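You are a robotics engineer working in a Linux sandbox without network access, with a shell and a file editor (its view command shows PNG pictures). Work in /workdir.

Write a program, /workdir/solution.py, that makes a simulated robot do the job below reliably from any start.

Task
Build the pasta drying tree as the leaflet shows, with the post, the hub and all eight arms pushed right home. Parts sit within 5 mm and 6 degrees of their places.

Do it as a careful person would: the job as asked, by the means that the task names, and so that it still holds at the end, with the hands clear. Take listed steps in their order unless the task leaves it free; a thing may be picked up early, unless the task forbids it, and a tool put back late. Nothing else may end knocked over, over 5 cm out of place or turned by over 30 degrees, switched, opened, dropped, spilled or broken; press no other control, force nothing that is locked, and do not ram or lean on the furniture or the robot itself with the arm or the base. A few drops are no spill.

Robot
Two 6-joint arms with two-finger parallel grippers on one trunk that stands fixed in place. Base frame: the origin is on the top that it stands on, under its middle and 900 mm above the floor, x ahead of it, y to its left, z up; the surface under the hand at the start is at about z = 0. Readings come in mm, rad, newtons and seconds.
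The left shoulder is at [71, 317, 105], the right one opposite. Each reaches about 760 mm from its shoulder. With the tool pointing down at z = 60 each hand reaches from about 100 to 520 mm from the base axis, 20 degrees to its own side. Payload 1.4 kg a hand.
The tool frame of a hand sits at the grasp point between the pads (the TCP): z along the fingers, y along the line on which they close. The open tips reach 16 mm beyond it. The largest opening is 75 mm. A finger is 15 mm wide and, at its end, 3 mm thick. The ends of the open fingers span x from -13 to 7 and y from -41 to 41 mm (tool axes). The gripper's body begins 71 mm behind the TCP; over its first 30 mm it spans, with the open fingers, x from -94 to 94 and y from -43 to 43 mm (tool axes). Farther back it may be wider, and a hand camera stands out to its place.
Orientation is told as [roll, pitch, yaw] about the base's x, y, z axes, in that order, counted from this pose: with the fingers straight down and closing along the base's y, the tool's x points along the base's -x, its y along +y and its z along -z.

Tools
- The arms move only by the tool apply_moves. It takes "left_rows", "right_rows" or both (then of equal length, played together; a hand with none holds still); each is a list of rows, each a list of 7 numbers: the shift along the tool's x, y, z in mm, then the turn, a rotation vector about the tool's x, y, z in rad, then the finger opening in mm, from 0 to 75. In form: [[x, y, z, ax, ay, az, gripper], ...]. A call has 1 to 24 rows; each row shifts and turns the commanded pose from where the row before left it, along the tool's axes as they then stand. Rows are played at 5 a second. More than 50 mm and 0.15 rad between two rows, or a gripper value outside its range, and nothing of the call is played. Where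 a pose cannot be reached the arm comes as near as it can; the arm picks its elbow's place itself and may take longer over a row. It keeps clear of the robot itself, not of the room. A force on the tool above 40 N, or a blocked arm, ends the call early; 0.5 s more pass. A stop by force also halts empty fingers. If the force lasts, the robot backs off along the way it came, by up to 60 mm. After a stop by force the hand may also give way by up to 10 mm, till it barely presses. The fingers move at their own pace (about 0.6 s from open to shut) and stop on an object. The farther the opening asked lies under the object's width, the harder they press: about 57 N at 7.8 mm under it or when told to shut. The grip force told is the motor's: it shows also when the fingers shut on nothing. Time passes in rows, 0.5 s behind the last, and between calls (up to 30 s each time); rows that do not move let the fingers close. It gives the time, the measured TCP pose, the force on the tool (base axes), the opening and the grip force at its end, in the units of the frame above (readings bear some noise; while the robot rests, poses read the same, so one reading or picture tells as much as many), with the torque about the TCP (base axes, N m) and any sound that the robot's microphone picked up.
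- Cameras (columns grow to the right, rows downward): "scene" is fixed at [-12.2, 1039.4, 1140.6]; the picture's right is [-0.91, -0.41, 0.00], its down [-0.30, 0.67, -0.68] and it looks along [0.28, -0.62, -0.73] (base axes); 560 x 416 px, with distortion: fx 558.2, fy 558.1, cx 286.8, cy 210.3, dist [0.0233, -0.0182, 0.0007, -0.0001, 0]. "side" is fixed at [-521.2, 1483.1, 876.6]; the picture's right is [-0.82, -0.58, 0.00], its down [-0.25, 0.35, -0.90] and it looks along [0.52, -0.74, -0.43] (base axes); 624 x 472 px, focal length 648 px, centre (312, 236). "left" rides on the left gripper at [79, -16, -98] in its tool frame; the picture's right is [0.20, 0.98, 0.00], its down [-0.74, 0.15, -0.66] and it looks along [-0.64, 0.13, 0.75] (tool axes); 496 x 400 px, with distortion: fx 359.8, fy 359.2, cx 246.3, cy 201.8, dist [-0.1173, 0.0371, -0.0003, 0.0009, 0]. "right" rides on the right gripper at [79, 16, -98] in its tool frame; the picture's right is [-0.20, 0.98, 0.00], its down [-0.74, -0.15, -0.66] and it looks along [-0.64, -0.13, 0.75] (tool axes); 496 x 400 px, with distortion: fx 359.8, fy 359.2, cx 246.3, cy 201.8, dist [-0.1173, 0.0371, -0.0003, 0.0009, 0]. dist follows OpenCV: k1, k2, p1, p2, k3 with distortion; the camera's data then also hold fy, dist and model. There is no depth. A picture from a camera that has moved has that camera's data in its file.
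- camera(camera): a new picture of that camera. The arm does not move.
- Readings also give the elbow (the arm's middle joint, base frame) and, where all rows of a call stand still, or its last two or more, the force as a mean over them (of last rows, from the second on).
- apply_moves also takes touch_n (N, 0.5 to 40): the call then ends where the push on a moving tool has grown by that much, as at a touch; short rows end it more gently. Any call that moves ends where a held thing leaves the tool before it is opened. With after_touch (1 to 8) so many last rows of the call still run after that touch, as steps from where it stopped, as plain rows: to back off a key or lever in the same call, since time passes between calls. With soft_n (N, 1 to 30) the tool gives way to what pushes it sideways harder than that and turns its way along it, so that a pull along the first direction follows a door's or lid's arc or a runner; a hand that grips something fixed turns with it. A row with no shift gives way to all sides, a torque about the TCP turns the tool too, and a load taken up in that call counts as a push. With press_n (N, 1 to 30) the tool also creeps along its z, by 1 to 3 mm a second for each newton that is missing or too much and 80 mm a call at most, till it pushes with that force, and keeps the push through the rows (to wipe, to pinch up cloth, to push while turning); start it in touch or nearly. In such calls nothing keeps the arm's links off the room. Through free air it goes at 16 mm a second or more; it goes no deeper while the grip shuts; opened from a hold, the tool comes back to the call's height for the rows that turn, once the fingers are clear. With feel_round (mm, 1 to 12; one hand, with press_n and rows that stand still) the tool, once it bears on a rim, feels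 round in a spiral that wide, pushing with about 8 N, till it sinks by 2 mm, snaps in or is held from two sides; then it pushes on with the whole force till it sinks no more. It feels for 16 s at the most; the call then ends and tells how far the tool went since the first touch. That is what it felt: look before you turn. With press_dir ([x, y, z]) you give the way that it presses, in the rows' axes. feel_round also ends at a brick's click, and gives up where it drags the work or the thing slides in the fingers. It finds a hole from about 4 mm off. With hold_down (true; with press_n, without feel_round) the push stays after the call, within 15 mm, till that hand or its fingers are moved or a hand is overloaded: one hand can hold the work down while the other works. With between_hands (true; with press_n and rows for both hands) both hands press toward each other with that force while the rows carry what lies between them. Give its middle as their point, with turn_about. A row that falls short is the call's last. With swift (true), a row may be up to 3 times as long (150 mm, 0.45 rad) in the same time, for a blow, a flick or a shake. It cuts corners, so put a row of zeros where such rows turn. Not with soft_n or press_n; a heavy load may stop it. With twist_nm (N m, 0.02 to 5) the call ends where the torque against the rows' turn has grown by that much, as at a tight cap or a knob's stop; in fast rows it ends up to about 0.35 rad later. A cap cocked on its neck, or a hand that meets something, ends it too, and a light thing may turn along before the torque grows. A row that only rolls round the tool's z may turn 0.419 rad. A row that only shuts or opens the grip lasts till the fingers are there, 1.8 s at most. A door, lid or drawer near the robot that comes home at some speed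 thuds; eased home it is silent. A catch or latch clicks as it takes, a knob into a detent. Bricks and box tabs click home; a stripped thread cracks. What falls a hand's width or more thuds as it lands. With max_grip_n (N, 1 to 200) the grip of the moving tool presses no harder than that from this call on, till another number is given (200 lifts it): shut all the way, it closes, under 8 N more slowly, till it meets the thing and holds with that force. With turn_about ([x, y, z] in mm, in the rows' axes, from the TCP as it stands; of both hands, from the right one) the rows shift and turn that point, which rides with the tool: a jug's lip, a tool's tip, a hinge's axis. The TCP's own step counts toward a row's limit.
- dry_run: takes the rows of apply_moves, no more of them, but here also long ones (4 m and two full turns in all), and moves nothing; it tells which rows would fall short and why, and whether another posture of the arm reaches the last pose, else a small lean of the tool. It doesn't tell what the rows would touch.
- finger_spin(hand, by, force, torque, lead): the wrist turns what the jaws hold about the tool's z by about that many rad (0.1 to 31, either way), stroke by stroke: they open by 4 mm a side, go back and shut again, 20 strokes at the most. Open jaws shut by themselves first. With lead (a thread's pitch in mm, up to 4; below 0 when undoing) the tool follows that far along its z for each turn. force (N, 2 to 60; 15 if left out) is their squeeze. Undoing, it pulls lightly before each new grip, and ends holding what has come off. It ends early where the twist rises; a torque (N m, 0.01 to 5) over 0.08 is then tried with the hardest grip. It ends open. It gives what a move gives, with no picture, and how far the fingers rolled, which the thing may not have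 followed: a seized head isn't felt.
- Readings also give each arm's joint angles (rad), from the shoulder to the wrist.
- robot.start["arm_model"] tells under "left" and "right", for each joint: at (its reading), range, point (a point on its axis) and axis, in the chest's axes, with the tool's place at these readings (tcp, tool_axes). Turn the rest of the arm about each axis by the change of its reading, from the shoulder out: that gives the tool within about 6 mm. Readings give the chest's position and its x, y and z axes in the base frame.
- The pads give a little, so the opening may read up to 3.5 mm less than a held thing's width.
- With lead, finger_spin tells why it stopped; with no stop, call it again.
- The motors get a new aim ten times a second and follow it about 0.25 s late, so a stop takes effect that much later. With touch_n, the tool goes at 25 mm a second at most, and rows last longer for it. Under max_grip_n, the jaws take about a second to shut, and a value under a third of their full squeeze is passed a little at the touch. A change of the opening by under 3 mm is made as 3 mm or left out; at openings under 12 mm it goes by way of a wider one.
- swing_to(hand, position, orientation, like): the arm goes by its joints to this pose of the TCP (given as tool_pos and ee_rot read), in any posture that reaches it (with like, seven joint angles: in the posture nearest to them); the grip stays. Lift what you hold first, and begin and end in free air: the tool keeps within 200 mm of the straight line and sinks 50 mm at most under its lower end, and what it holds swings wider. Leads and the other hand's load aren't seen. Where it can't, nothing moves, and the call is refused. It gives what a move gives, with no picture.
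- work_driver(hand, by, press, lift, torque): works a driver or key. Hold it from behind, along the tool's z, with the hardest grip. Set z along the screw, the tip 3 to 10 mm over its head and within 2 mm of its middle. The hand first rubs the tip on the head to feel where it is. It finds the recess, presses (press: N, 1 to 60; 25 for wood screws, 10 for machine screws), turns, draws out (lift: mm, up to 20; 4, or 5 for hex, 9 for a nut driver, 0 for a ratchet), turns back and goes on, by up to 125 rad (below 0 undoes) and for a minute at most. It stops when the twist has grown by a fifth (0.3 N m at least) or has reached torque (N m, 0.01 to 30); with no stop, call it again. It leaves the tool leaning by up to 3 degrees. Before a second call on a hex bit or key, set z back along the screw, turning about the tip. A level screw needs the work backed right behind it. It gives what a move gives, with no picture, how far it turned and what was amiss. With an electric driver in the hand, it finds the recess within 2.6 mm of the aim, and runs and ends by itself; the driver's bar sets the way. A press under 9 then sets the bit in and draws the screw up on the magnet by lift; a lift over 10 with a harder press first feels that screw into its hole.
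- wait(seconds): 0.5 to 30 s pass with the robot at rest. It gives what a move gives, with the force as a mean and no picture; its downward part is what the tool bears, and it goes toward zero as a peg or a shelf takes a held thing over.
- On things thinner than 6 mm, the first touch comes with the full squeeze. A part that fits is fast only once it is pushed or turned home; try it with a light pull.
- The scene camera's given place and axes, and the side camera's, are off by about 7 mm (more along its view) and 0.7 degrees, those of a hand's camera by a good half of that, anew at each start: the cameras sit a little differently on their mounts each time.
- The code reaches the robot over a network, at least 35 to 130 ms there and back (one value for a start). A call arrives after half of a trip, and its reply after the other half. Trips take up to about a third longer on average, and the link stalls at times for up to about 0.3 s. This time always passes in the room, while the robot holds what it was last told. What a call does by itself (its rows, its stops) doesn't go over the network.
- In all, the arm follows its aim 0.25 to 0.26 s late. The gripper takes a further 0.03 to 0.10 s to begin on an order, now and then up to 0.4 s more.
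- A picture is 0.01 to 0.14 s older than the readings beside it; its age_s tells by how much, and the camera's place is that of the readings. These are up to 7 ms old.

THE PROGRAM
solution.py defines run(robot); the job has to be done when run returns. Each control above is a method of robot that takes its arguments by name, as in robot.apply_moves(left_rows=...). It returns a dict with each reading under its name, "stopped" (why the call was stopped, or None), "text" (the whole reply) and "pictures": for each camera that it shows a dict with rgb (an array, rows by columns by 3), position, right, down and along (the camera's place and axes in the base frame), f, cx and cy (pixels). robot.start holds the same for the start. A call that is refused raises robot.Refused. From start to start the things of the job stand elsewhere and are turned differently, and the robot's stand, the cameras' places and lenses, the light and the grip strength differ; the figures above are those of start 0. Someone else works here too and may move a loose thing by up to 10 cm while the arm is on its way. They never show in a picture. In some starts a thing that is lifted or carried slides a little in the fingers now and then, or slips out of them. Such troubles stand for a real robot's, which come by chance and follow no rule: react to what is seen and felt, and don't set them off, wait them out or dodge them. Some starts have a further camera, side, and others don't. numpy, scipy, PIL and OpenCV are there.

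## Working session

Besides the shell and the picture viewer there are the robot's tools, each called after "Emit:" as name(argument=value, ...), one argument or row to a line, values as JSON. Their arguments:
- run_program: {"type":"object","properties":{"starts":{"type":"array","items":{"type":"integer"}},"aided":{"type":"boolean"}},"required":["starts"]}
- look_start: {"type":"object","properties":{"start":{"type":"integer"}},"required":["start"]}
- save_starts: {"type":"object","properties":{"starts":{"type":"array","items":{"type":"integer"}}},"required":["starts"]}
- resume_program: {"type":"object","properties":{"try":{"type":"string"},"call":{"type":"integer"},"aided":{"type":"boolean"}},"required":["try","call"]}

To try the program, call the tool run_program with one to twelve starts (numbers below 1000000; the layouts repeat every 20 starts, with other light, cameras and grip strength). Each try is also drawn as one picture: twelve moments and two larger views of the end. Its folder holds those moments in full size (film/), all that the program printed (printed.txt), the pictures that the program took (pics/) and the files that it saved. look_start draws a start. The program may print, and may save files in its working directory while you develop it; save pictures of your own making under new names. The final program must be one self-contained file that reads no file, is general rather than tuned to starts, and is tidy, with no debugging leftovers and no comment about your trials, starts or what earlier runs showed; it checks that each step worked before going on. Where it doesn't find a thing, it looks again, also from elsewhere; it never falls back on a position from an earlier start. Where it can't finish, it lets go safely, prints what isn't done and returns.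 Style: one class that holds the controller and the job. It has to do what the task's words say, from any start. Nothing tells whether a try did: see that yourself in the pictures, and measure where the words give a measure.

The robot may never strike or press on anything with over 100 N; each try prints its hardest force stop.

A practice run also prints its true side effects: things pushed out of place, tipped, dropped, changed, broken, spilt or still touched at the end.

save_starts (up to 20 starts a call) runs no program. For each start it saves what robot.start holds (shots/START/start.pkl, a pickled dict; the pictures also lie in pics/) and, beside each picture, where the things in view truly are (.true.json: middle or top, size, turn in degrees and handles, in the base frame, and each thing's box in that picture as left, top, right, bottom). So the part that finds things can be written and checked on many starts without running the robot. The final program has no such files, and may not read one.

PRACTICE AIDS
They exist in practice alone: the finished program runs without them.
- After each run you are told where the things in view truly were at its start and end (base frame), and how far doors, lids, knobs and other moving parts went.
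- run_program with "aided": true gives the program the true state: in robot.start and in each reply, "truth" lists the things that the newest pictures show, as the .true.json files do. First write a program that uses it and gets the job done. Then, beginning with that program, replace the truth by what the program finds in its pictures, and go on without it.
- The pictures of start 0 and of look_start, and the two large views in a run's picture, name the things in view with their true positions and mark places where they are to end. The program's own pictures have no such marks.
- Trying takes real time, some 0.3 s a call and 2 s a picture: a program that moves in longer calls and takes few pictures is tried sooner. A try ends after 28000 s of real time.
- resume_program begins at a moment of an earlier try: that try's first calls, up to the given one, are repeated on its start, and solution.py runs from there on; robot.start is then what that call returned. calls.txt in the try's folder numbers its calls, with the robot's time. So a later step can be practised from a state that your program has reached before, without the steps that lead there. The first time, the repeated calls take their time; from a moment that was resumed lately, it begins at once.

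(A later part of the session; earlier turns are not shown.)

View /workdir/runs/053_start245/film.png

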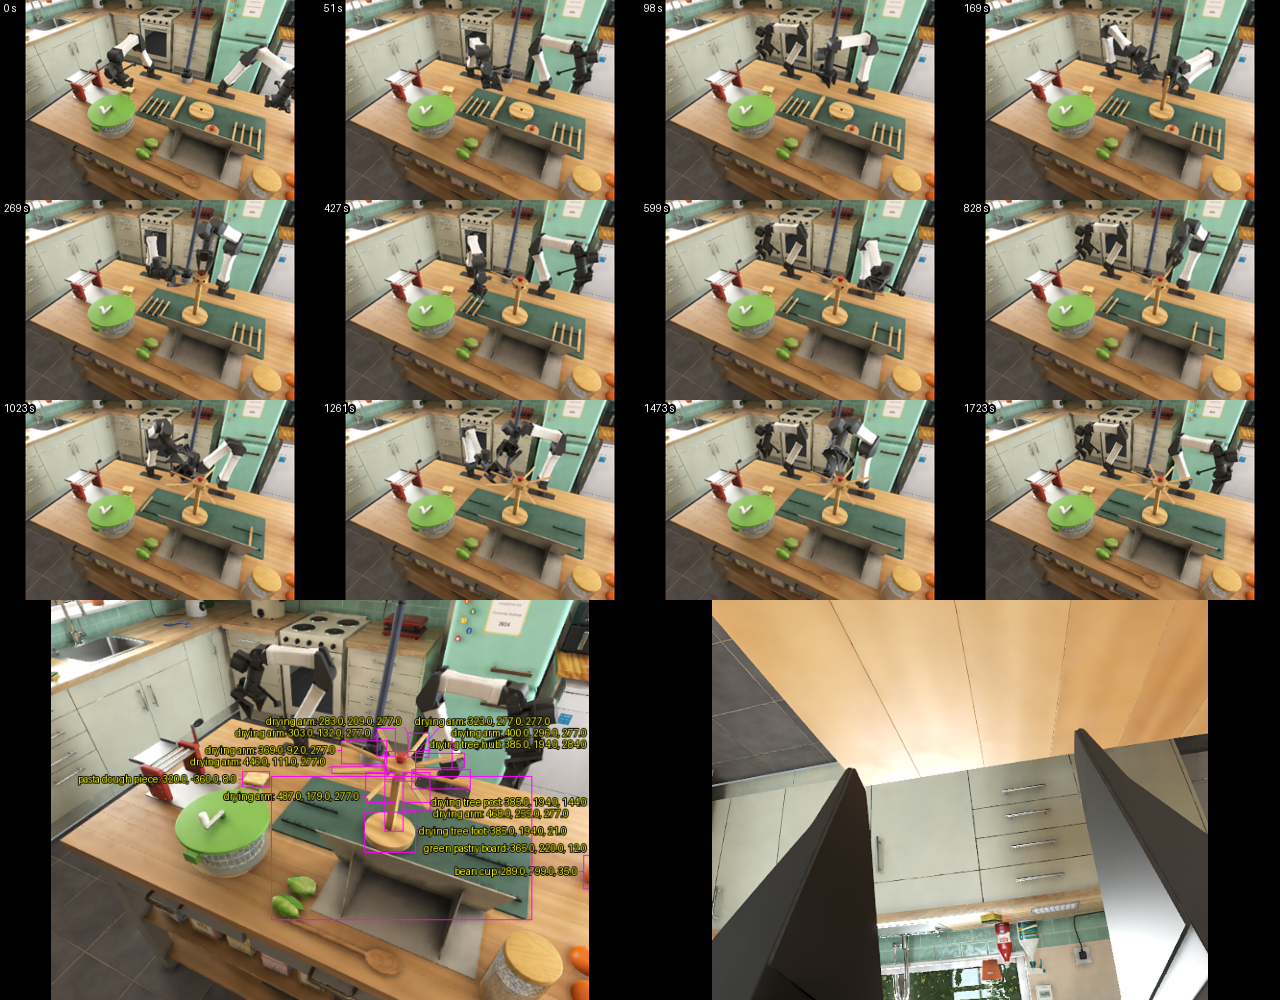

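```bash
cd /workdir && sed -n 1,620p solution.py
```

```text
"""Builds the pasta drying tree: post into foot, hub onto post, a cross of arms, then four more.

The robot's readings are some degrees off, so one Kalman filter holds the errors of both robot
arms and the poses of all parts, and fits the parts' outlines to every hand-camera picture. One
hand puts a part in while the other hand's camera watches it. The tree's arms are called rods
here. Lengths are in mm, angles in rad.
"""
import re
from types import SimpleNamespace

import cv2
import numpy as np
from numpy import pi, radians
from numpy.linalg import inv, norm
from scipy.optimize import linear_sum_assignment
from scipy.spatial.transform import Rotation

X, Y, Z = np.eye(3)
Rec = type('Rec', (SimpleNamespace,), {'__eq__': object.__eq__})  # a record, equal to itself alone


def pose(R=np.eye(3), p=(0, 0, 0)):
    """4 x 4 transform; like the helpers below it also takes stacks."""
    R, p = np.asarray(R, float), np.asarray(p, float)
    T = np.zeros(np.broadcast_shapes(R.shape[:-2], p.shape[:-1]) + (4, 4))
    T[..., :3, :3], T[..., :3, 3], T[..., 3, 3] = R, p, 1
    return T


def shift(p):
    return pose(p=p)


def spin(axis, angle):
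    """Turn about X, Y or Z."""
    k = int(np.argmax(axis))
    i, j = (k + 1) % 3, (k + 2) % 3
    T = np.zeros(np.shape(angle) + (4, 4))
    T[..., k, k] = T[..., 3, 3] = 1
    T[..., i, i] = T[..., j, j] = np.cos(angle)
    T[..., j, i], T[..., i, j] = np.sin(angle), -np.sin(angle)
    return T


def twist(v):
    """Transform from a shift and a rotation vector."""
    v = np.array(v, float)
    return pose(Rotation.from_rotvec(v[..., 3:]).as_matrix(), v[..., :3])


def untwist(T):
    return np.concatenate([T[..., :3, 3], Rotation.from_matrix(T[..., :3, :3]).as_rotvec()], -1)


def screw(T):
    """Maps a small twist in frame T to the same motion in the base frame."""
    R = T[:3, :3]
    return np.block([[R, np.cross(np.eye(3), T[:3, 3]) @ R], [np.zeros((3, 3)), R]])


def carry(T, points):
    return np.asarray(points, float) @ T[..., :3, :3].swapaxes(-1, -2) + T[..., None, :3, 3]


def unit(v):
    return v / (norm(v, axis=-1, keepdims=True) + 1e-12)


def wrap(angle, period=2 * pi):
    return (angle + period / 2) % period - period / 2


def upward(T):
    """The turn about its z that brings a frame's x up."""
    return np.arctan2(T[2, 1], T[2, 0])


def gather(records, *keys):
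    return [np.concatenate([getattr(record, key) for record in records]) for key in keys]


def beads(a, b, radius):
    """Spheres (x, y, z, radius) strung from a to b."""
    n = int(np.ceil(norm(np.subtract(b, a)) / max(1.1 * radius, 10))) + 1
    return np.c_[np.linspace(a, b, n), np.full(n, radius)]


def carry_balls(T, balls):
    radii = np.broadcast_to(balls[:, 3:], T.shape[:-2] + (len(balls), 1))
    return np.concatenate([carry(T, balls[:, :3]), radii], -1)


def ring(radius, z, n):
    a = np.arange(n) * 2 * pi / n
    return np.c_[radius * np.cos(a), radius * np.sin(a), np.full(n, z)]


def square(half, z):
    return np.array([[half, half, z], [-half, half, z], [-half, -half, z], [half, -half, z]])


def disc(radius, z0, z1, bevel, n=48):
    """Corners of a cylinder with rounded rims."""
    steps = [(bevel, 0), (0.3 * bevel, 0.3 * bevel), (0, bevel)]
    return np.vstack([ring(radius - a, z, n) for a, b in steps for z in (z0 + b, z1 - b)])


def bar(half, z0, z1, bevel):
    """Corners of a square bar with bevelled edges."""
    low = half - bevel
    return np.vstack([square(1, z + s * dz) * [a, b, 1] for z, s in ((z0, 1), (z1, -1))
                      for a, b, dz in ((low, low, 0), (half, low, bevel), (low, half, bevel))])


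def bar_grips(depth, alongs):
    """Tool poses on a bar that lies with its x up."""
    along, pitch, flip = np.reshape(np.meshgrid(alongs, np.arange(-52.5, 53, 7.5), (0, pi)), (3, -1))
    return shift(depth * X + np.outer(along, Z)) @ spin(Y, -pi / 2 - radians(pitch)) @ spin(Z, flip)


def knob_grips():
    heading, pitch = radians(np.reshape(np.meshgrid(np.arange(0, 45, 7.5), (45, 50, 55, 60)), (2, -1)))
    return shift(53 * Z) @ spin(Z, heading) @ spin(Y, pi - pitch)


DOWN = spin(Y, pi)

# The kit. Each part goes into its seat along its own -z, by its depth, with the point lead ahead.
# It is sighted hover out of its seat, and under its push the hand and the tree yield by give.
BOARD = 8.0
FOOT_HEIGHT = 26.0
SHOULDER, TENON = 110.0, 20.0
HUB_RADIUS, HUB_HEIGHT, HOLE_LEVEL, HOLE_DEPTH = 40.0, 34.0, 18.4, 22.0
KNOB_LEVEL = 51.0
ROD_HALF = 85.0
DROOP = radians(2.8)  # of a rod that rests in its hole
HOLE_FRAMES = (spin(Z, np.arange(8) * pi / 4) @ shift([HUB_RADIUS, 0, HOLE_LEVEL])
               @ spin(Y, radians(82)))
RACK_RAILS = np.vstack([beads([-6, -30, z], [-6, 30, z], 9.5) for z in (-55, 55)])  # about a rod
KIT = {
    'foot': Rec(solids=[('wood', disc(80, 0, FOOT_HEIGHT, 2, 96))],
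                holes=[(shift(FOOT_HEIGHT * Z), square(8.3, -0.6))],
                hull=[(80, 0, FOOT_HEIGHT)], balls=np.c_[ring(66, 13, 24), np.full(24, 14)], lead=0),
    'post': Rec(solids=[('wood', bar(12, -SHOULDER, SHOULDER, 1.1)),
                        ('wood', bar(8.2, SHOULDER, SHOULDER + TENON, 0.8)),
                        ('wood', bar(8.2, -SHOULDER - TENON, -SHOULDER, 0.8))],
                holes=[], hull=[(15, -130, 130)], balls=beads(-117 * Z, 117 * Z, 15),
                grips=bar_grips(6.5, (-30, -15, 0, 15, 30, 50, 70, 85, 100)), width=24, opening=55,
                lead=-SHOULDER - TENON, depth=TENON, hover=95, give=4),
    'hub': Rec(solids=[('wood', disc(HUB_RADIUS, 0, HUB_HEIGHT, 2.2)),
                       ('red', np.vstack([ring(11, 42, 32), disc(15, 44, 60, 2.8, 32)])),
                       ('mask', disc(11, HUB_HEIGHT, 43, 0, 12))],
               holes=[(T, ring(6.25, -1.8, 16)) for T in HOLE_FRAMES] + [(DOWN, square(8.3, -0.6))],
               hull=[(HUB_RADIUS, 0, HUB_HEIGHT), (15, HUB_HEIGHT, 60)],
               balls=np.c_[ring(24, 17, 8), np.full(8, 19)],
               grips=knob_grips(), width=30, opening=55, lead=0, depth=TENON, hover=42, give=4),
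    'rod': Rec(solids=[('wood', disc(6, -ROD_HALF, ROD_HALF, 1.5, 24))],
               holes=[], hull=[(6, -ROD_HALF, ROD_HALF)], balls=beads(-80 * Z, 80 * Z, 7),
               grips=bar_grips(5, (-24, -12, 0, 12, 24, 36)), width=12, opening=42,
               lead=-ROD_HALF, depth=HOLE_DEPTH, hover=44, give=7),
}
ROD_PIVOT = shift((10 - ROD_HALF) * Z)  # about which a rod swings in its hole
NUDGES = np.vstack([spin(Z, radians(roll)) @ bar_grips(6, (72, 55, 38, 20, 0, -20))
                    for roll in range(-36, 37, 12)])

# The robot.
WORKPLACE = shift([380, 190, BOARD]) @ spin(Z, radians(-10))  # where the hands get at all eight holes
USUAL_TINT = np.array([1.09, 1, 0.89])  # of the fingers, in warm kitchen light
JOINTS = [0, 1, 3, 4, 5, 6]
AXES = [Z, Y, Y, Y, Z, X]
LEVERS = np.array([400, 450, 350, 240, 170, 110.0])  # mm of hand travel per rad
MASSES = [(1, 1.24, [132, 0, 0]), (2, 0.85, [126, 0, 0]), (3, 0.46, [52, 0, 30]),
          (4, 0.35, [25, 0, 0]), (6, 0.65, [-38, 0, -85])]  # frame, kg, centre
# Sections of a finger: x from, x to, inner and outer face (from the opening), z.
FINGER = [(-5.6, 6.5, 0.2, 3.0, 16), (-28.8, 6.8, 0.8, 7.6, -11.2), (-62, 7, 3.3, 23.5, -50),
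          (-80, 8, 3.3, 26, -71)]
# Spread of an arm's errors. Per joint: offset, give per N m, play under gravity, play by the
# way it last moved, and a rest that changes with posture. Then base, camera mount, edge bias.
ARM_ERRORS = np.r_[radians([1.2, 1.2, 1.2, 2.2, 2.2, 2.2]),
                   radians([0.05, 0.08, 0.08, 0.2, 0.35, 0.6]), radians([0.15] * 6),
                   radians([0.05] * 6), radians([0.05, 0.05, 0.05, 0.12, 0.12, 0.12]),
                   [8] * 3, radians([0.6] * 3), 2.6, 2.6, 4.2, radians([0.25] * 3), 0.2]
USUAL_ERRORS = np.r_[np.zeros(6), radians([0, 0.04, 0.04, 0.45, 0.75, 0.3]),
                     radians([0, 0, 0, 0.1, 0.15, 0.05]), radians([-0.09, -0.04, 0, 0, 0, -0.02]),
                     np.zeros(19)]
DRIFT, BASE, MOUNT, BIAS = np.arange(24, 30), np.arange(30, 36), np.arange(36, 42), 42


class TreeBuilder:
    """The controller and the job."""

    def __init__(self, robot):
        self.robot = robot
        self.rng = np.random.default_rng(0)
        self.size = 0
        self.left, self.right = self.arms = [self.make_arm(name) for name in ('left', 'right')]
        kinds = ['foot', 'post', 'hub'] + ['rod'] * 8
        self.parts = [Rec(kind=kind, slots=self.reserve(6), T=None, parent=None, last=None, origin=None,
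                          absent=0) for kind in kinds]
        self.foot, self.post, self.hub, *self.rods = self.parts
        self.places, self.job, self.shunned = self.make_places(), None, []
        self.cov = np.zeros((self.size, self.size))
        for arm in self.arms:
            self.cov[arm.slots, arm.slots] = ARM_ERRORS ** 2
        self.bench = np.array([[0, -250], [450, 620.0]])  # corners of the area free of clutter
        self.note(robot.start)

    def reserve(self, n):
        """Indices of n new entries in the filter's state."""
        self.size += n
        return np.arange(self.size - n, self.size)

    # ---------------------------------------------------------------- kinematics

    def make_arm(self, name):
        """Link lengths, joint limits and collision spheres from the robot's own arm model."""
        start = self.robot.start
        model = {key: np.array(value) for key, value in start['arm_model'][name].items()}
        chest = pose(np.array(start['chest axes']).T, start['chest position'])
        point = carry(chest, model['point'][JOINTS])
        axis = unit(model['axis'][JOINTS] @ chest[:3, :3].T)
        tool = chest @ twist(untwist(pose(model['tool_axes'].T, model['tcp'])))
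        wrist = point[5] + axis[5] * ((point[4] - point[5]) @ axis[5])
        lengths = [norm((point[1] - point[0])[:2]), norm(point[2] - point[1]),
                   norm(point[3] - point[2]), norm(wrist - point[3]), 0]
        flange = spin(Y, pi / 2) @ shift((tool[:3, 3] - wrist) @ tool[:3, :3])
        links = [shift([*point[0][:2], point[1][2]])] + [shift(d * X) for d in lengths] + [flange]
        arm = Rec(name=name, kind='hand', links=links, slots=self.reserve(len(ARM_ERRORS)),
                  errors=USUAL_ERRORS.copy(), way=np.zeros(6), trim=np.zeros(6), grip=75.0, held=None,
                  barred=[], tints=[], parking=radians([85 * np.sign(point[0][1]), -120, 105, 75, 0, 0]))
        q = self.solve(arm, tool)
        frames = self.chain(arm, q)
        sign = np.sign([frames[k][:3, :3] @ AXES[k] @ axis[k] for k in range(6)])
        arm.limits = np.sort(q + sign * (model['range'][JOINTS].T - model['at'][JOINTS]), 0)
        arm.limits[0, 2] = radians(8)  # the elbow stays bent one way
        arm.limits[:, 4] = radians([-78, 78])  # near the wrist's singular pose the readings go astray
        upper, fore, hand = lengths[1:4]
        knee = [14, 0, 58]
        arm.balls = [beads([0, 0, -85], [15, 0, 0], 45), beads(40 * X, upper * X, 38),
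                     np.vstack([beads(0 * X, knee, 42), beads(knee, fore * X, 34)]),
                     np.vstack([beads(-12 * Y, 12 * Y, 36), beads(35 * X, hand * X, 36),
                                beads([hand, 0, 45], [hand, 0, 62], 37)])]
        reading = self.reading(start, name)
        arm.lens = inv(reading) @ self.camera_pose(start['pictures'][name])
        arm.q = arm.goal = arm.sent = self.solve(arm, reading)
        return arm

    @staticmethod
    def reading(reply, name):
        turn = Rotation.from_euler('xyz', reply[name + '_ee_rot']).as_matrix()
        return pose(turn, reply[name + '_tool_pos']) @ DOWN

    @staticmethod
    def camera_pose(picture):
        axes = np.array([picture['right'], picture['down'], picture['along']]).T
        return twist(untwist(pose(axes, picture['position'])))

    @staticmethod
    def chain(arm, q, T=np.eye(4)):
        """Frames of the six links and the tool of a flawless arm."""
        frames = []
        for k in range(6):
            T = T @ arm.links[k] @ spin(AXES[k], q[..., k])
            frames.append(T)
        return frames + [T @ arm.links[6]]

    @staticmethod
    def solve(arm, T):
        """Joint angles of a flawless arm; out of reach, the elbow comes out straight."""
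        wrist = T @ inv(arm.links[6])
        x, y, z = np.moveaxis(wrist[..., :3, 3] - arm.links[0][:3, 3], -1, 0)
        azimuth = np.arctan2(y, x)
        R = spin(Z, -azimuth) @ wrist
        yaw, pitch = np.arcsin(R[..., 1, 0].clip(-1, 1)), np.arctan2(-R[..., 2, 0], R[..., 0, 0])
        offset, upper, fore, hand = (link[0, 3] for link in arm.links[1:5])
        r, z = np.hypot(x, y) - offset - hand * np.cos(pitch), z + hand * np.sin(pitch)
        bend = np.arccos(np.clip((r * r + z * z - upper ** 2 - fore ** 2) / (2 * upper * fore), -1, 1))
        lift = -np.arctan2(z, r) - np.arctan2(fore * np.sin(bend), upper + fore * np.cos(bend))
        R = spin(Z, -yaw) @ spin(Y, -pitch) @ R
        roll = np.arctan2(R[..., 2, 1], R[..., 1, 1])
        return np.stack([azimuth, lift, bend, pitch - lift - bend, yaw, roll], -1)

    @staticmethod
    def torques(frames, point, force):
        """Joint torques (N m) from a force at a point."""
        return np.stack([(np.cross(point - F[..., :3, 3], force) * (F[..., :3, :3] @ a)).sum(-1)
                         for F, a in zip(frames, AXES)], -1) / 1000

    def error_terms(self, arm, q):
        """What the five kinds of joint error are multiplied by."""
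        frames = self.chain(arm, q)
        torque = sum(
            self.torques(frames, carry(frames[k], [centre])[..., 0, :], -9.81 * mass * Z)
            * (np.arange(6) <= k) for k, mass, centre in MASSES)
        return np.stack(np.broadcast_arrays(1.0, torque, np.tanh(torque / 0.05), arm.way, 1.0), -2)

    def joint_errors(self, arm, q):
        return (self.error_terms(arm, q) * arm.errors[:30].reshape(5, 6)).sum(-2)

    @staticmethod
    def base(arm):
        return arm.links[0] @ twist(arm.errors[BASE]) @ inv(arm.links[0])

    def frames(self, arm, q):
        """Where the links and the tool truly are at the reading q."""
        return self.chain(arm, q + self.joint_errors(arm, q), self.base(arm))

    def aim(self, arm, T):
        """The reading at which the tool truly is at T."""
        q = self.solve(arm, inv(self.base(arm)) @ T)
        return q - self.joint_errors(arm, q - self.joint_errors(arm, q))

    @staticmethod
    def slack(arm, q):
        """Room left: in half degrees to the nearest joint limit, and in mm to full stretch.
        The wrist also keeps ahead of the base's axis."""
        lengths = [link[0, 3] for link in arm.links[1:5]]
        ahead = lengths[0] + np.cos(np.cumsum(q[..., 1:4], -1)) @ lengths[1:]
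        stretch = (lengths[1] + lengths[2]) * (1 - np.cos(q[..., 2] / 2)) - 1.3
        angle = np.minimum(q - arm.limits[0], arm.limits[1] - q).min(-1)
        return np.minimum.reduce([2 * np.degrees(angle), stretch, 0.4 * (ahead - 30)])
< truncated lines 322-348 >
...es(thing, thing.q), AXES)])
            G[:, thing.slots[:30]] = np.tile(joints.T, 5) * self.error_terms(thing, thing.q).ravel()
            G[:, thing.slots[BASE]] = screw(thing.links[0])
        return G

    def nudge(self, step):
        for arm in self.arms:
            arm.errors = arm.errors + step[arm.slots]
        for part in self.known():
            part.T = part.T @ twist(step[part.slots])

    def known(self):
        return [part for part in self.parts if part.T is not None]

    def put(self, part, parent, T, mm, degrees):
        """Starts a part afresh at T on its parent, with this spread along and about its axes."""
        part.parent, part.T = parent, T
        self.cov[part.slots] = self.cov[:, part.slots] = 0
        self.loosen(part, mm, degrees)

    def attach(self, part, parent, turn=np.eye(4)):
        """Lets another hand or part bear a part. A turn renames the axes of a symmetric part."""
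        T = self.where(part) @ turn
        A = np.eye(self.size)
        A[part.slots] = inv(screw(T)) @ (self.motion(part) - self.motion(parent))
        self.cov = A @ self.cov @ A.T
        part.parent, part.T = parent, inv(self.where(parent)) @ T

    def loosen(self, part, mm, degrees, about=np.eye(4)):
        """Allows for the part having moved, along and about the axes of a frame on it."""
        spread = screw(about) * np.r_[np.ones(3) * mm, np.ones(3) * radians(degrees)]
        self.cov[np.ix_(part.slots, part.slots)] += spread @ spread.T

    def note(self, reply):
        """Takes in new readings. An arm that has moved forgets its posture-bound error."""
        self.reply = reply
        for arm in self.arms:
            q = self.solve(arm, self.reading(reply, arm.name))
            keep = np.exp(-norm(q - arm.q) / 0.8)
            slots = arm.slots[DRIFT]
            self.cov[slots] *= keep
            self.cov[:, slots] *= keep
            self.cov[slots, slots] += (1 - keep ** 2) * ARM_ERRORS[DRIFT] ** 2
            arm.errors[DRIFT] *= keep
            arm.way = np.clip(arm.way + (q - arm.q) / radians(0.15), -1, 1)
            arm.q, arm.width = q, reply[arm.name + '_gripper_width']

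    # ---------------------------------------------------------------- vision

    def shot(self, arm, picture):
        """A picture with its lens. The fingers are grey, so the first pictures of them tell the
        camera's colour cast, which is taken out. A clipped red stays as warm as wood."""
        raw = picture['rgb'].astype(np.float32)
        shot = Rec(arm=arm, image=raw, holes=True, size=np.array(raw.shape[1::-1]), f=picture['f'],
                   focal=np.array([picture['f'], picture.get('fy', picture['f'])]),
                   centre=np.array([picture['cx'], picture['cy']]), dist=picture.get('dist', np.zeros(5)))
        if len(arm.tints) < 5:
            inside = np.vstack([(s[:, None] + s + s.mean(0)) / 3 for s in self.finger_solids(arm.width)[1:5:3]])
            grey = np.median(self.colours(shot, self.pixels(shot, carry(inv(self.mount(arm)), inside))), (0, 1))
            arm.tints.append((grey + 10) / (grey[1] + 10))
        red, green, blue = np.moveaxis(raw * np.float32(USUAL_TINT / np.median(arm.tints, 0)), -1, 0)
        red = np.where(raw[..., 0] > 250, np.maximum(red, np.minimum(1.2 * green, raw[..., 0])), red)
        shot.image = np.dstack([red, green, blue])
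        return shot

    @staticmethod
    def pixels(shot, points):
        """Pixels of points in the camera's frame."""
        x, y = np.moveaxis(points[..., :2] / np.maximum(points[..., 2:], 1), -1, 0)
        k1, k2, p1, p2, k3 = shot.dist
        r = np.minimum(x * x + y * y, 1.5)
        gain = 1 + r * (k1 + r * (k2 + r * k3))
        return shot.centre + shot.focal * np.stack([x * gain + 2 * p1 * x * y + p2 * (r + 2 * x * x),
                                                    y * gain + 2 * p2 * x * y + p1 * (r + 2 * y * y)], -1)

    @staticmethod
    def colours(shot, pixels):
        u, v = np.moveaxis(pixels.astype(np.float32), -1, 0)
        return cv2.remap(shot.image, u.copy(), v.copy(), cv2.INTER_LINEAR, borderMode=cv2.BORDER_REPLICATE)

    @staticmethod
    def likeness(kind, colours):
        """A measure that is higher on that kind of surface than around it."""
        red, green, blue = np.moveaxis(colours, -1, 0)
        if kind == 'wood':
            return 3 * (red - (green + blue) / 2) / (red + green + blue + 60)
        if kind == 'red':
            return 3 * (red - green) / (red + green + blue + 60)
        return -0.5 * np.log(colours.max(-1) + 30)

    @staticmethod
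    def finger_solids(width):
        """Three convex pieces for each finger, and the gripper's body."""
        solids = [np.array([[x, side * (width / 2 + y), z] for x0, x1, y0, y1, z in FINGER[k:k + 2]
                            for x, y in ((x0, y0), (x1, y0), (x1, y1), (x0, (y0 + y1) / 2 - 1.4))])
                  for side in (-1, 1) for k in range(3)]
        return solids + [np.vstack([square(1, z) * [54, 66, 1] - 40 * X for z in (-66, -90)])]

    @staticmethod
    def hull(points):
        """The outline of a convex solid in the camera's frame, as far as it is in front."""
        front, back = points[points[:, 2] >= 15], points[points[:, 2] < 15]
        if len(front) < 3:
            return None
        if len(back):
            a, b = (side[::1 + len(side) // 40] for side in (front, back))
            ways = b[:, None] - a
            front = np.vstack([front, *(a + ways * (15 - a[:, 2:]) / ways[..., 2:])])
        flat = (1000 * front[:, :2] / front[:, 2:]).astype(np.float32)
        return front[cv2.convexHull(flat, returnPoints=False)[:, 0]]

    @staticmethod
    def beyond(outline, points):
        """How far (rad) points are seen outside an outline."""
        sides = unit(np.cross(np.roll(outline, -1, 0), outline))
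        return (unit(points) @ sides.T).max(1)

    @staticmethod
    def trace(outline, step):
        """Points along an outline, evenly spaced as seen, and the outline's direction there."""
        ahead = np.roll(outline, -1, 0)
        angles = 2 * np.arcsin(norm(unit(ahead) - unit(outline), axis=1) / 2)
        ends = np.cumsum(angles)
        at = np.arange(step / 2, ends[-1], step)
        k = np.searchsorted(ends, at)
        a = norm(outline[k], axis=1) * np.sin(at - ends[k] + angles[k])
        b = norm(ahead[k], axis=1) * np.sin(ends[k] - at)
        return outline[k] + (a / (a + b))[:, None] * (ahead - outline)[k], unit(ahead - outline)[k]

    def outlines(self, shot):
        """Outlines of the own fingers and of all parts and their holes, in the camera's frame."""
        arm = shot.arm
        view, found = inv(self.eye(arm)), []
        for k, solid in enumerate(self.finger_solids(arm.width)):
            kind = 'finger' if k in (0, 1, 3, 4) else 'mask'
            found.append((arm, kind, self.hull(carry(inv(self.mount(arm)), solid))))
        for part in self.known():
            T = view @ self.where(part)
            for kind, solid in KIT[part.kind].solids:
                behind = kind == 'red' and inv(T)[2, 3] < HOLE_LEVEL
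                found.append((part, 'mask' if behind else kind, self.hull(carry(T, solid))))
            for face, rim in KIT[part.kind].holes:
                face = T @ face
                if shot.holes and face[2, 3] > 40 and unit(face[:3, 3]) @ face[:3, 2] < -0.4:
                    found.append((part, 'hole', self.hull(carry(face, rim))))
        return [Rec(owner=owner, kind=kind, line=line) for owner, kind, line in found
                if line is not None and len(line) > 2]

    @staticmethod
    def screened(eye, points, balls):
        """Which points are hidden from the eye by spheres."""
        points, centres = points - eye, balls[:, :3] - eye
        ahead = unit(points) @ centres.T
        along = np.clip(ahead, 0, norm(points, axis=1)[:, None])
        return ((centres ** 2).sum(1) + along ** 2 - 2 * along * ahead < (balls[:, 3] + 1) ** 2).any(1)

    def in_view(self, shot, points):
        """Which points lie in the picture and not behind a robot arm."""
        pixels = self.pixels(shot, points)
        seen = (points[:, 2] > 20) & (pixels > 4).all(1) & (pixels < shot.size - 5).all(1)
        arm, other = shot.arm, self.other(shot.arm)
        balls = np.vstack(self.balls(arm, arm.q)[:2] + self.balls(other, other.q, other.width))
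        seen[seen] = ~self.screened(0, points[seen], carry_balls(inv(self.eye(arm)), balls))
        return seen

    def edges(self, shot, things):
        """Visible edge points of these things, each with how the state shifts it in the picture
        (flow) and across its edge (J)."""
        arm, outlines = shot.arm, self.outlines(shot)
        eye, eye_motion, edges = self.eye(arm), self.motion(arm), []
        eye_motion[:, arm.slots[MOUNT]] = screw(eye)
        for shape in outlines:
            if shape.kind == 'mask' or shape.owner not in things:
                continue
            points, ways = self.trace(shape.line, (2.5 if shape.kind == 'hole' else 4) / shot.f)
            seen = self.in_view(shot, points)
            for other in outlines:
                if other is not shape and seen.any() and self.may_hide(other, shape):
                    margin = 5 if other.owner is arm and shape.owner is not arm else 2.5
                    seen[seen] = self.beyond(other.line, points[seen]) > margin / shot.f
            if not seen.any():
                continue
            points, ways = points[seen], ways[seen]
            pixels = self.pixels(shot, points)
            slopes = np.stack([(self.pixels(shot, points + 0.01 * a) - pixels) / 0.01 for a in (X, Y, Z)], -1)
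            normals = unit(np.einsum('nij,nj->ni', slopes, ways))[:, ::-1] * [1, -1]
            push, levers = slopes @ eye[:3, :3].T, carry(eye, points)[:, None]
            flow = np.dstack([push, np.cross(levers, push)]) @ (self.motion(shape.owner) - eye_motion)
            J, bias = np.einsum('ni,nij->nj', normals, flow), shape.kind in ('wood', 'red')
            J[:, arm.slots[BIAS]] = bias
            noise = np.hypot(0.3, (0.4 if shape.kind == 'hole' else 0.12) * shot.f / points[:, 2])
            edges.append(Rec(owner=shape.owner, kind=shape.kind, normals=normals, flow=flow, J=J,
                             noise=noise, pixels=pixels + normals * bias * arm.errors[BIAS]))
        return edges

    @staticmethod
    def may_hide(other, shape):
        """Whether an edge is of no use where it overlaps this other outline."""
        if other.kind == 'hole':
            return False
        if shape.kind == 'finger':
            return other.owner is shape.owner
        if shape.kind in ('hole', 'red'):
            under = other.owner.kind == 'foot' or other.owner.kind == 'post' and shape.owner.parent
            return other.owner is not shape.owner and not under
        return True

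    def profiles(self, shot, edge, reach):
        """Colours across an edge at half-pixel steps, and how like an edge each step is."""
        steps = np.arange(-2 * reach - 5, 2 * reach + 6) / 2
        across = edge.pixels[:, None] + steps[:, None] * edge.normals[:, None]
        aside = (edge.normals[:, ::-1] * [1, -1])[:, None]
        colours = sum(self.colours(shot, across + k * aside) for k in (-1, 0, 1)) / 3
        like = self.likeness(edge.kind, colours)
        return colours, like[:, 3:-7] - like[:, 7:-3]

    def locate_edge(self, shot, edge, reach):
        """Sets how far out each point's edge is in the picture, and whether there is one."""
        colours, response = self.profiles(shot, edge, reach)
        steps = np.arange(-2 * reach, 2 * reach + 1) / 2
        best = (response * np.exp(-0.5 * (steps / reach) ** 2)).argmax(1)
        rows = np.arange(len(best))
        window = colours[rows[:, None], best[:, None] + np.arange(11)]
        inner, outer = window[:, :2].mean(1), window[:, -2:].mean(1)
        change = inner - outer
        share = np.einsum('nkc,nc->nk', window[:, 2:-2] - outer[:, None], change)
        share /= (change ** 2).sum(1)[:, None] + 1e-6
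        edge.offset = steps[best] - 1.75 + 0.5 * share.clip(-0.1, 1.1).sum(1)
        found = (response[rows, best] > 0.09) & (norm(change, axis=1) > 22)
        edge.found = found & (sum(np.roll(found, k) for k in range(-3, 4)) >= 6)
        edge.wooden = (self.likeness('wood', colours[:, [0, -1]]) > 0.16).all(1)
        middle = colours[:, 2 * reach + 1:2 * reach + 10]
        edge.pale = np.where(edge.found, (edge.offset < 0) & (outer.sum(1) > inner.sum(1)),
                             norm(middle[:, 4:] - middle[:, :-4], axis=-1).max(1) > 22)

    def lock_on(self, shot, edges):
        """The likeliest change of state that lays uncertain edges on those of the picture.
        It is sought by random draws, on the picture blurred less and less."""
        J, flow, pixels, normals = gather(edges, 'J', 'flow', 'pixels', 'normals')
        values, vectors = np.linalg.eigh(self.cov)
        root = vectors * np.sqrt(values.clip(0))
        ways = root @ np.linalg.svd(J @ root, full_matrices=False)[2][:8].T
        spread, mean, scatter = norm(J @ ways, axis=1).max(), np.zeros(ways.shape[1]), 1.4
        if spread < 2:
            return np.zeros(self.size)
        kinds, layer = np.unique([edge.kind for edge in edges for _ in edge.J], return_inverse=True)
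        few = slice(None, None, 1 + len(J) // 400)
        moves, pixels, normals, layer = (a[few] for a in (flow @ ways, pixels, normals, layer))
        likes = [self.likeness(kind, shot.image) for kind in kinds]
        for blur in np.geomspace(max(spread / 2.5, 1.5), 1.2, int(3 + np.log2(spread))):
            down, right = np.gradient([cv2.GaussianBlur(like, (0, 0), blur) for like in likes], axis=(1, 2))
            draws = mean + np.dot(self.rng.normal(size=(1500, len(mean))), scatter)
            draws[0] = mean
            u, v = np.rint(pixels + np.tensordot(draws, moves, (1, 2))).clip(0, shot.size - 1).astype(int).T
            at = layer[:, None], v, u
            response = -2.5 * blur * (right[at] * normals[:, :1] + down[at] * normals[:, 1:])
            score = few.step * response.clip(0, 0.25).sum(0) - 0.15 * (draws ** 2).sum(1)
            elite = draws[np.argsort(-score)[:30]]
            mean, scatter = elite[0], np.linalg.cholesky(np.cov(elite.T) + 1e-4 * np.eye(len(mean))).T
        return ways @ mean

    def align(self, shot, things, search):
        """Moves the state until the things' edges match. Gives the edges, the new covariance
        and the surprise: the square of how many spreads the state had to move."""
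        total, cov, surprise = np.zeros(self.size), self.cov, 0
        edges = self.edges(shot, things)
        if search and edges:
            total = self.lock_on(shot, edges)
            self.nudge(total)
        for reach in (9, 6, 4, 3, 3):
            edges = self.edges(shot, things)
            if not edges:
                break
```

```bash
cd /workdir && sed -n 620,1010p solution.py
```

```text
                break
            for edge in edges:
                self.locate_edge(shot, edge, reach)
            J, offset, noise = gather(edges, 'J', 'offset', 'noise')
            trust = np.concatenate([edge.found / (3 + edge.found.sum() / 25) for edge in edges])
            member = np.repeat(np.eye(len(edges)), [len(edge.J) for edge in edges], 0)
            # Each outline may also seem too fat or thin as a whole, the post's most: its faces glare.
            fatness = np.array([1.2 if edge.owner is self.post else 0.33 for edge in edges])
            step = np.zeros(self.size)
            for width in np.geomspace(reach / 2, max(0.7, reach / 6), 3):
                weight = trust / (noise * (1 + ((offset - J @ step) / np.hypot(width, noise)) ** 2)) ** 2
                shared = member * weight[:, None]
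                gain = J.T * weight - (J.T @ shared / (shared.sum(0) + fatness ** -2)) @ shared.T
                info = gain @ J
                cov = np.linalg.solve(np.eye(self.size) + self.cov @ info, self.cov)
                step = cov @ (gain @ offset + info @ total) - total
            self.nudge(step)
            total += step
            surprise = total @ gain @ (offset - J @ step)
        return edges, (cov + cov.T) / 2, surprise

    def snapshot(self):
        return self.cov.copy(), [arm.errors for arm in self.arms], [part.T for part in self.parts]

    def restore(self, snapshot):
        self.cov = snapshot[0].copy()
        for arm, errors in zip(self.arms, snapshot[1]):
            arm.errors = errors
        for part, T in zip(self.parts, snapshot[2]):
            part.T = T

    def fit(self, shot, things, search=True, strict=False):
        """Updates the filter from a picture. Gives the things that it confirms and refutes."""
        before, things, refuted = self.snapshot(), list(things), []
        while True:
            edges, cov, shot.surprise = self.align(shot, things, search)
            support = np.array([self.support(thing, edges, strict) for thing in things])
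            bad = support < (0.8 if strict else 0.55)
            if not bad.any() and shot.surprise < 80:
                self.cov = cov
                if shot.surprise > 30:  # the arm is less well known than was thought
                    self.cov[shot.arm.slots, shot.arm.slots] += 0.01 * ARM_ERRORS ** 2
                return [thing for thing, share in zip(things, support) if share > 0], refuted
            if not bad.any() or (support > 0.8).sum() < 2:  # the fit as a whole is in doubt
                bad = np.arange(len(things)) == np.nan_to_num(support, nan=2).argmin()
            refuted += [thing for thing, out in zip(things, bad) if out]
            things = [thing for thing in things if thing not in refuted]
            self.restore(before)

    @staticmethod
    def support(thing, edges, strict):
        """The share of a thing's outline that is there, leaving out wood seen against wood or
        paled by glare. A bar's sides fit anywhere along it, so its ends count apart."""
        hits, counts = np.zeros(2), np.zeros(2)
        for edge in (edge for edge in edges if edge.owner is thing):
            hit = edge.found & (abs(edge.offset) < 0.8 + edge.noise)
            counted = hit | ~(edge.wooden | edge.pale & (not strict)) & (edge.kind == 'wood')
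            end = abs(edge.J[:, thing.slots[2]]) > 0.25 if thing.kind in ('post', 'rod') else hit
            hits += hit.sum(), (edge.found & (abs(edge.offset) < 2.5) & end).sum()
            counts += counted.sum(), (counted & end).sum()
        if counts[0] < (30 if strict else 12):
            return np.nan
        if hits[1] < 2 and (strict or counts[1] > 5):
            return 0
        return hits[0] / counts[0]

    def best_pose(self, shot, part, poses):
        """Of poses with the same outline, takes the one whose holes the picture shows best."""
        scores = []
        for part.T in poses:
            rims = [self.profiles(shot, edge, 2)[1].max(1).clip(0, 0.25)
                    for edge in self.edges(shot, [part]) if edge.kind == 'hole']
            scores.append(np.concatenate(rims + [np.zeros(10)]).mean())
        part.T = poses[np.argmax(scores)]
        return max(scores) - min(scores)

    def top_view(self, shot, level, kind):
        """The picture laid flat at a height, 2 mm a cell: +1 on that kind of surface, -1 on
        its ground, 0 where it is hidden or shows a known part. Also gives the place of cell (0, 0)."""
        grid = np.stack(np.broadcast_arrays(np.arange(40, 700, 2.0), np.arange(-560, 900, 2.0)[:, None],
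                                            level), -1)
        points = carry(inv(self.eye(shot.arm)), grid)
        coarse = points[1::3, 1::3]
        free = self.in_view(shot, coarse.reshape(-1, 3)).reshape(coarse.shape[:2])
        free = np.pad(np.kron(free, np.ones((3, 3), bool)), (0, 2))[:len(grid), :grid.shape[1]]
        for shape in self.outlines(shot):
            if shape.kind != 'hole':
                free[free] = self.beyond(shape.line, points[free]) > 3 / shot.f
        colours = self.colours(shot, self.pixels(shot, points))
        like = self.likeness(kind, colours)
        if kind == 'wood':
            green = -self.likeness('red', colours)
            flat = free * (np.clip(10 * like - 0.5, 0, 1) - np.clip(15 * green - 0.6, 0, 1))
        else:
            flat = free * np.clip(10 * like - 5.5, -1, 1)
        x, y, w, h = cv2.boundingRect(free.astype(np.uint8))
        return flat[y:y + max(h, 1), x:x + max(w, 1)].astype(np.float32), grid[y, x]

    def spot_round(self, shot, level, kind, radius):
        """The best guess, if any, for the middle of a disc at this height."""
        flat, corner = self.top_view(shot, level, kind)
        r = 2 * np.hypot(*np.mgrid[-60:61, -60:61]) / radius
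        core, rim = (cv2.filter2D(flat, -1, mask / mask.sum(), borderType=cv2.BORDER_CONSTANT)
                     for mask in (r < 0.9, (r > 1.1) & (r < 1.1 + 16 / radius)))
        score = (core - rim) * (core > 0.55) * (rim < -0.35)
        row, column = np.unravel_index(score.argmax(), score.shape)
        return [corner + [2 * column, 2 * row, 0]] if score.max() > 0 else []

    def spot_bars(self, shot, level, length, width):
        """Guesses for the poses of bars that lie at this height, best first."""
        flat, corner = self.top_view(shot, level, 'wood')
        size, middle = int(np.hypot(*flat.shape)) + 60, (np.array(flat.shape[::-1]) - 1) / 2
        guesses = []
        for yaw in np.arange(0, pi, radians(2.5)):
            back = 1.0 * spin(Z, yaw)[:2, :3]
            back[:, 2] = middle - back[:, :2].sum(1) * size / 2
            turned = cv2.warpAffine(flat, back, (size, size), flags=cv2.INTER_LINEAR | cv2.WARP_INVERSE_MAP)
            strip, tip = cv2.blur(turned, (length // 4 * 2 - 1, 3)), cv2.blur(turned, (5, 3))
            aside, ahead = int(0.4 * width + 2), length // 4 + 3
            flanks = -np.maximum(np.roll(strip, aside, 0), np.roll(strip, -aside, 0))
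            ends = sum(np.roll(tip, k * (ahead - 7), 1) - np.roll(tip, k * ahead, 1) for k in (-1, 1))
            score = (np.minimum(strip, flanks) + 0.1 * ends) * (ends > 1) * (flanks > 0.3) * (strip > 0.45)
            for row, column in np.argwhere((score > 0) & (score == cv2.dilate(score, np.ones((15, 41))))):
                centre = corner + np.r_[2 * back @ [column, row, 1], 0]
                guesses.append((score[row, column], shift(centre) @ spin(Z, yaw) @ spin(Y, pi / 2)))
        best = []
        for _, T in sorted(guesses, key=lambda guess: -guess[0]):
            if all(norm(carry(inv(other), [T[:3, 3]])[0] / [99, 20, length / 2]) > 1 for other in best):
                best.append(T)
        return best

    def discover(self, shot):
        """Searches a picture for the parts whose place isn't known."""
        for kind in KIT:
            missing = [part for part in self.parts if part.kind == kind and part.T is None]
            if not missing:
                continue
            if kind == 'foot':
                guesses = [shift(p - 20 * Z) for p in self.spot_round(shot, BOARD + 20, 'wood', 80)]
            elif kind == 'hub':
                guesses = [shift(p - KNOB_LEVEL * Z)
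                           for p in self.spot_round(shot, BOARD + KNOB_LEVEL, 'red', 15)]
            else:
                guesses = self.spot_bars(shot, BOARD + 12, *((260, 24) if kind == 'post' else (170, 12)))
            for T in guesses:
                if missing and self.adopt(shot, missing[0], T):
                    missing.pop(0)

    def adopt(self, shot, part, T):
        """Tries a guess for a part that lies loose, and keeps it if the picture bears it out."""
        before = self.snapshot()
        height, tilt = (0.5, 0.15) if part.kind == 'foot' else (6, 2)
        self.put(part, None, T, 0, 0)
        self.loosen(part, [25, 25, height], [tilt, tilt, 8], about=pose(T[:3, :3].T))
        shot.holes = False
        good = part in self.fit(shot, [part], search=False, strict=True)[0]
        shot.holes = True
        if good and part.kind in ('foot', 'hub'):
            period = pi / 2 if part.kind == 'foot' else pi / 4
            good = self.best_pose(shot, part, part.T @ spin(Z, np.arange(-8, 8) / 16 * period)) > 0.03
            good = good and part in self.fit(shot, [part], search=False)[0]
        if not good:
            self.restore(before)
        elif part is self.foot:  # one picture may show too little of its socket to tell its turn
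            self.loosen(part, 0, 20 * Z)
        return good

    def root(self, part):
        """The lowest part of those that are joined with this one."""
        return self.root(part.parent) if part.parent in self.parts else part

    def family(self, root):
        return [part for part in self.known() if self.root(part) is root]

    def shake(self, part, mm):
        """Allows for a part having slid in the fingers, on the board or in its seat."""
        if part.parent in self.arms:
            scale, frame = ([1, 0.05, 1], [0.15, 1.2, 0.15]), inv(part.T)
        elif part.parent is None:
            scale, frame = ([1, 1, 0.02], [0.02, 0.02, 0.5]), pose(self.where(part)[:3, :3].T)
        else:
            scale, frame = ([0.05, 0.05, 1], [0.25, 0.25, 0.4]), shift(KIT[part.kind].lead * Z)
        self.loosen(part, *mm * np.array(scale), frame)

    def forget(self, part):
        part.last, part.T, part.parent, part.absent = self.where(part)[:3, 3], None, None, 0

    def snap(self, arm):
        return self.shot(arm, self.robot.camera(camera=arm.name)['pictures'][arm.name])

    def refit(self, shot, root, refuted, seen):
        """Seeks refuted parts close by, with those they are joined to. Gives the parts it confirms."""
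        family, before = self.family(root), self.snapshot()
        sizes = (5, 12) if root.parent or len(family) > 1 else (6,)
        if len(family) > 1 and not any(part in seen for part in family):
            sizes += (45,)  # the whole tree may have been moved
        for mm in sizes:
            for part in family:
                self.shake(part, mm if part is root else min(mm, 12) / (1 if part in refuted and mm < 45 else 5))
            found = self.fit(shot, family)[0]
            if any(part in found for part in refuted) and (mm < 45 or len(found) > 1):
                return found
            self.restore(before)
        return []

    def wanted(self, part):
        return self.job is not None and part is self.job.part

    def match(self, shot, part):
        """How well a bar's outline matches the picture, whether one of its ends does, and how
        many points speak against it."""
        hits = misses = end_hits = ends = 0
        for edge in self.edges(shot, [part]):
            self.locate_edge(shot, edge, 3)
            hit, end = edge.found & (abs(edge.offset) < 2.5), abs(edge.J[:, part.slots[2]]) > 0.25
            hits, misses = hits + hit.sum(), misses + (~(hit | edge.wooden | edge.pale)).sum()
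            end_hits, ends = end_hits + (hit & end).sum(), ends + end.sum()
        return hits + end_hits - misses / 2, end_hits >= max(3, ends / 2), misses + ends - end_hits

    def slid(self, shot, part):
        """How far a bar has slid along itself. Its sides don't show that, so its ends are sought."""
        seated = part.parent in self.parts
        unsure = np.trace(self.doubt(part, part.parent, Z)) > 1 if seated else self.wanted(part)
        if part is self.hub or not unsure:
            return 0
        start, (score, ended, against) = part.T, self.match(shot, part)
        if ended or against < 3:
            return 0
        scores = {0: max(score, 0) + 16}
        for way in range(-24, 25, 3) if seated else range(-99, 100, 3):
            part.T = start @ shift(way * Z)
            score, ended, _ = self.match(shot, part)
            if abs(way) > 3 and (ended or not seated):
                scores[way] = score + 6 * ended - abs(way) / 20
        part.T = start
        return max(scores, key=scores.get)

    def look(self, arm):
        """Takes a picture, updates all that it shows, and gives the parts that it confirms.
        A part that isn't where it was is sought close by; a loose one is else forgotten."""
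        shot, before, eye = self.snap(arm), self.snapshot(), self.eye(arm)
        # From afar one rod in a rack is easily taken for the next.
        things = [part for part in self.known() if part.kind != 'rod' or part.parent
                  or norm((self.where(part) - eye)[:3, 3]) < 450]
        seen, refuted = self.fit(shot, things)
        ways = [self.slid(shot, part) for part in things]
        if any(ways):
            self.restore(before)
            for part, way in zip(things, ways):
                part.T = part.T @ shift(way * Z)
                self.loosen(part, 6 * bool(way) * Z, 0)
            before = self.snapshot()
            seen, refuted = self.fit(shot, things)
        if len(refuted) > 1:  # more likely the camera is off than that all these have moved
            after = self.snapshot()
            self.restore(before)
            self.cov[arm.slots[DRIFT], arm.slots[DRIFT]] += radians(0.6) ** 2
            found, missed = self.fit(shot, things)
            if len(found) > len(seen):
                seen, refuted = found, missed
            else:
                self.restore(after)
        for root in [part for part in self.parts if part in map(self.root, refuted)]:
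            seen += self.refit(shot, root, refuted, seen)
        for part in self.known():
            part.absent = 0 if part in seen else part.absent + (part in refuted)
            if part.absent > (not self.wanted(part)) and part.parent is None and self.family(part) == [part]:
                self.forget(part)
        missing = [part for part in self.parts if part.T is None]
        self.discover(shot)
        return seen + [part for part in missing if part.T is not None]

    # ---------------------------------------------------------------- planning

    @staticmethod
    def hand_balls(arm, width):
        side = -1 if arm.name == 'left' else 1
        balls = [beads([-44, 0, -180], [-44, 0, -110], 31), [[86, 17 * side, -106, 17]],
                 beads([-10, 3 * side, -118], [70, 15 * side, -108], 8)]
        balls += [beads([-78, y, -86], [-8, y, -86], 19) for y in (-27, 0, 27)]
        carriage = max(13, 31 - width / 2)  # a shut finger's carriage stands out on the far side
        finger = np.vstack([[[0, 1.5, 11, 5.5], [1, 2.5, 2, 6], [-11, 2, 2, 5.5], [-1, 4, -10, 8],
                             [-20, 3, -10, 7], [-4, 7, -24, 11], [-29, 5, -24, 10]],
                            beads([-46, 9, -43], [-6, 11, -43], 13),
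                            beads([-72, carriage, -63], [-6, carriage, -60], 15)])
        return np.vstack(balls + [(finger + [0, width / 2, 0, 0]) * [1, s, 1, 1] for s in (-1, 1)])

    def balls(self, arm, q, width=None):
        """Spheres round the base, upper arm, forearm, wrist and hand. The hand is as it is now,
        with what it holds, or else empty and open by this width."""
        frames = self.frames(arm, q)
        hand = self.hand_balls(arm, arm.width if width is None else width)
        if arm.held and width is None:
            hand = np.vstack([hand, carry_balls(arm.held.T, KIT[arm.held.kind].balls)])
        return [carry_balls(T, balls) for T, balls in zip(frames[:4] + frames[6:], arm.balls + [hand])]

    @staticmethod
    def between(balls, others):
        """Smallest gap between two sets of spheres."""
        a, b = balls[..., :3], others[..., :3]
        squares = (a * a).sum(-1)[..., None] + (b * b).sum(-1)[..., None, :] - 2 * a @ b.swapaxes(-1, -2)
        return (np.sqrt(squares.clip(0)) - balls[..., 3:] - others[..., None, :, 3]).min((-1, -2))

    def part_gap(self, balls, ignore=()):
        """Smallest gap between spheres and the parts that no hand holds."""
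        gap = np.full(balls.shape[:-2], 99.0)
        for part in self.known():
            if part not in ignore and part.parent not in self.arms:
                x, y, z = np.moveaxis(carry(inv(self.where(part)), balls[..., :3]), -1, 0)
                for radius, z0, z1 in KIT[part.kind].hull:
                    out, over = np.hypot(x, y) - radius, np.maximum(z0 - z, z - z1)
                    apart = np.hypot(out.clip(0), over.clip(0)) + np.maximum(out, over).clip(None, 0)
                    gap = np.minimum(gap, (apart - balls[..., 3]).min(-1))
        return gap

    def room_gap(self, balls):
        """Smallest gap to the board, the robot's mast and mounting plates, the leaflet that leans
        back at the far side of the bench area and the clutter round that area."""
        x, y, z, radius = np.moveaxis(balls, -1, 0)
        (_, y0), (x1, y1) = self.bench
        sides = np.maximum.reduce([np.minimum(y - y0, y1 - y), z - 200, 180 - x])
        slope = np.minimum.reduce([0.85 * (x1 - x) + 0.52 * z, y - y0 - 150, y1 - 150 - y])
        front = np.maximum.reduce([x1 - x, z - 280, slope])
        mast = np.hypot((x - 20).clip(0), y) - 50
        x2, y2, _ = self.left.links[0][:3, 3]
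        plates = np.maximum(abs(x - x2) - 40, 0.7 * (abs(abs(y) - y2) + z) - 105)
        board = np.where(radius < 7.5, z + 10, z) - BOARD
        return (np.minimum.reduce([sides, front, mast, plates, board]) - radius).min(-1)

    def clearance(self, arm, q, ignore=(), width=None, alone=False, extra=()):
        """Smallest gap between the arm at q and anything else, extra spheres included."""
        base, upper, *outer = self.balls(arm, q, width=width)
        moving = np.concatenate(outer, -2)
        whole = np.concatenate([upper + [0, 0, 0, 8], moving], -2)  # the elbow's place is least sure
        gaps = [self.room_gap(moving), self.part_gap(whole, ignore),
                self.between(np.concatenate(outer[1:], -2), np.concatenate([base, upper], -2)) - 12]
        if len(extra):
            gaps.append(self.between(whole, extra))
        if not alone:
            other = self.other(arm)
            gaps.append(self.between(moving, np.vstack(self.balls(other, other.q))) - 10)
        return np.minimum.reduce(gaps)

    def other(self, arm):
        return self.left if arm is self.right else self.right

    def margin(self, arm, tools, **options):
        """For rows of tool poses: the least slack or clearance."""
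        q = self.aim(arm, tools.reshape(-1, *tools.shape[-3:]))
        room = self.slack(arm, q).min(-1)
        near = np.flatnonzero(room > 0)
        for k in np.array_split(near, 1 + len(near) * q.shape[1] // 150) if len(near) else ():
            room[k] = np.minimum(room[k], self.clearance(arm, q[k], **options).min(-1))
        return room.reshape(tools.shape[:-3])

    def elbow_room(self, arm, tools):
        """Room between a hand, at these tool poses and drawn back from them, and the other arm when parked."""
        other, hand = self.other(arm), self.hand_balls(arm, 46)
        elbow = np.vstack(self.balls(other, other.parking, 75)[1:3])
        return self.between(carry_balls(tools, np.vstack([hand, hand - [0, 0, 35, 0]])), elbow) - 15

    def route(self, arm, goal):
        """Waypoints of a clear way to these joint angles, or None. It grows a random tree from
        either end, and asks for less room the longer it takes."""
        def clearance(q):
            return np.minimum.reduce([self.clearance(arm, q)]
                                     + [norm((q - bar) * LEVERS, axis=1) / 2 - 20 for bar in arm.barred])

        ends = np.array([arm.goal, goal])
        room, slack, wanted = clearance(ends), min(self.slack(arm, ends).min(), 6), 22

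        def clear(a, b):
            q = np.linspace(a, b, int(norm((b - a) * LEVERS) / 14) + 2)
            away = norm((q[:, None] - ends) * LEVERS, axis=-1)
            return (self.slack(arm, q).min() > slack - 1e-6
                    and (clearance(q) > np.minimum((room - 2 + away / 12).min(1), wanted)).all())

        trees = [[[end]] for end in ends]
        path = list(ends) if clear(*ends) else None
        for k in range(0 if path else 1500):
            wanted = max(22 - k / 40, 13)
            target = ends[0] + self.rng.random() * (goal - ends[0])
            target += self.rng.normal(size=6) * self.rng.uniform(0.1, 0.3 + k / 500)
            target = target.clip(arm.limits[0] + 0.07, arm.limits[1] - 0.07)
            grown, facing = (min(tree, key=lambda branch: norm((branch[-1] - target) * LEVERS))
                             for tree in (trees[k % 2], trees[1 - k % 2]))
            way = target - grown[-1]
            node = grown[-1] + way * min(1, self.rng.uniform(30, 220) / norm(way * LEVERS))
            if clear(grown[-1], node):
                trees[k % 2].append(grown + [node])
                if clear(node, facing[-1]):
```

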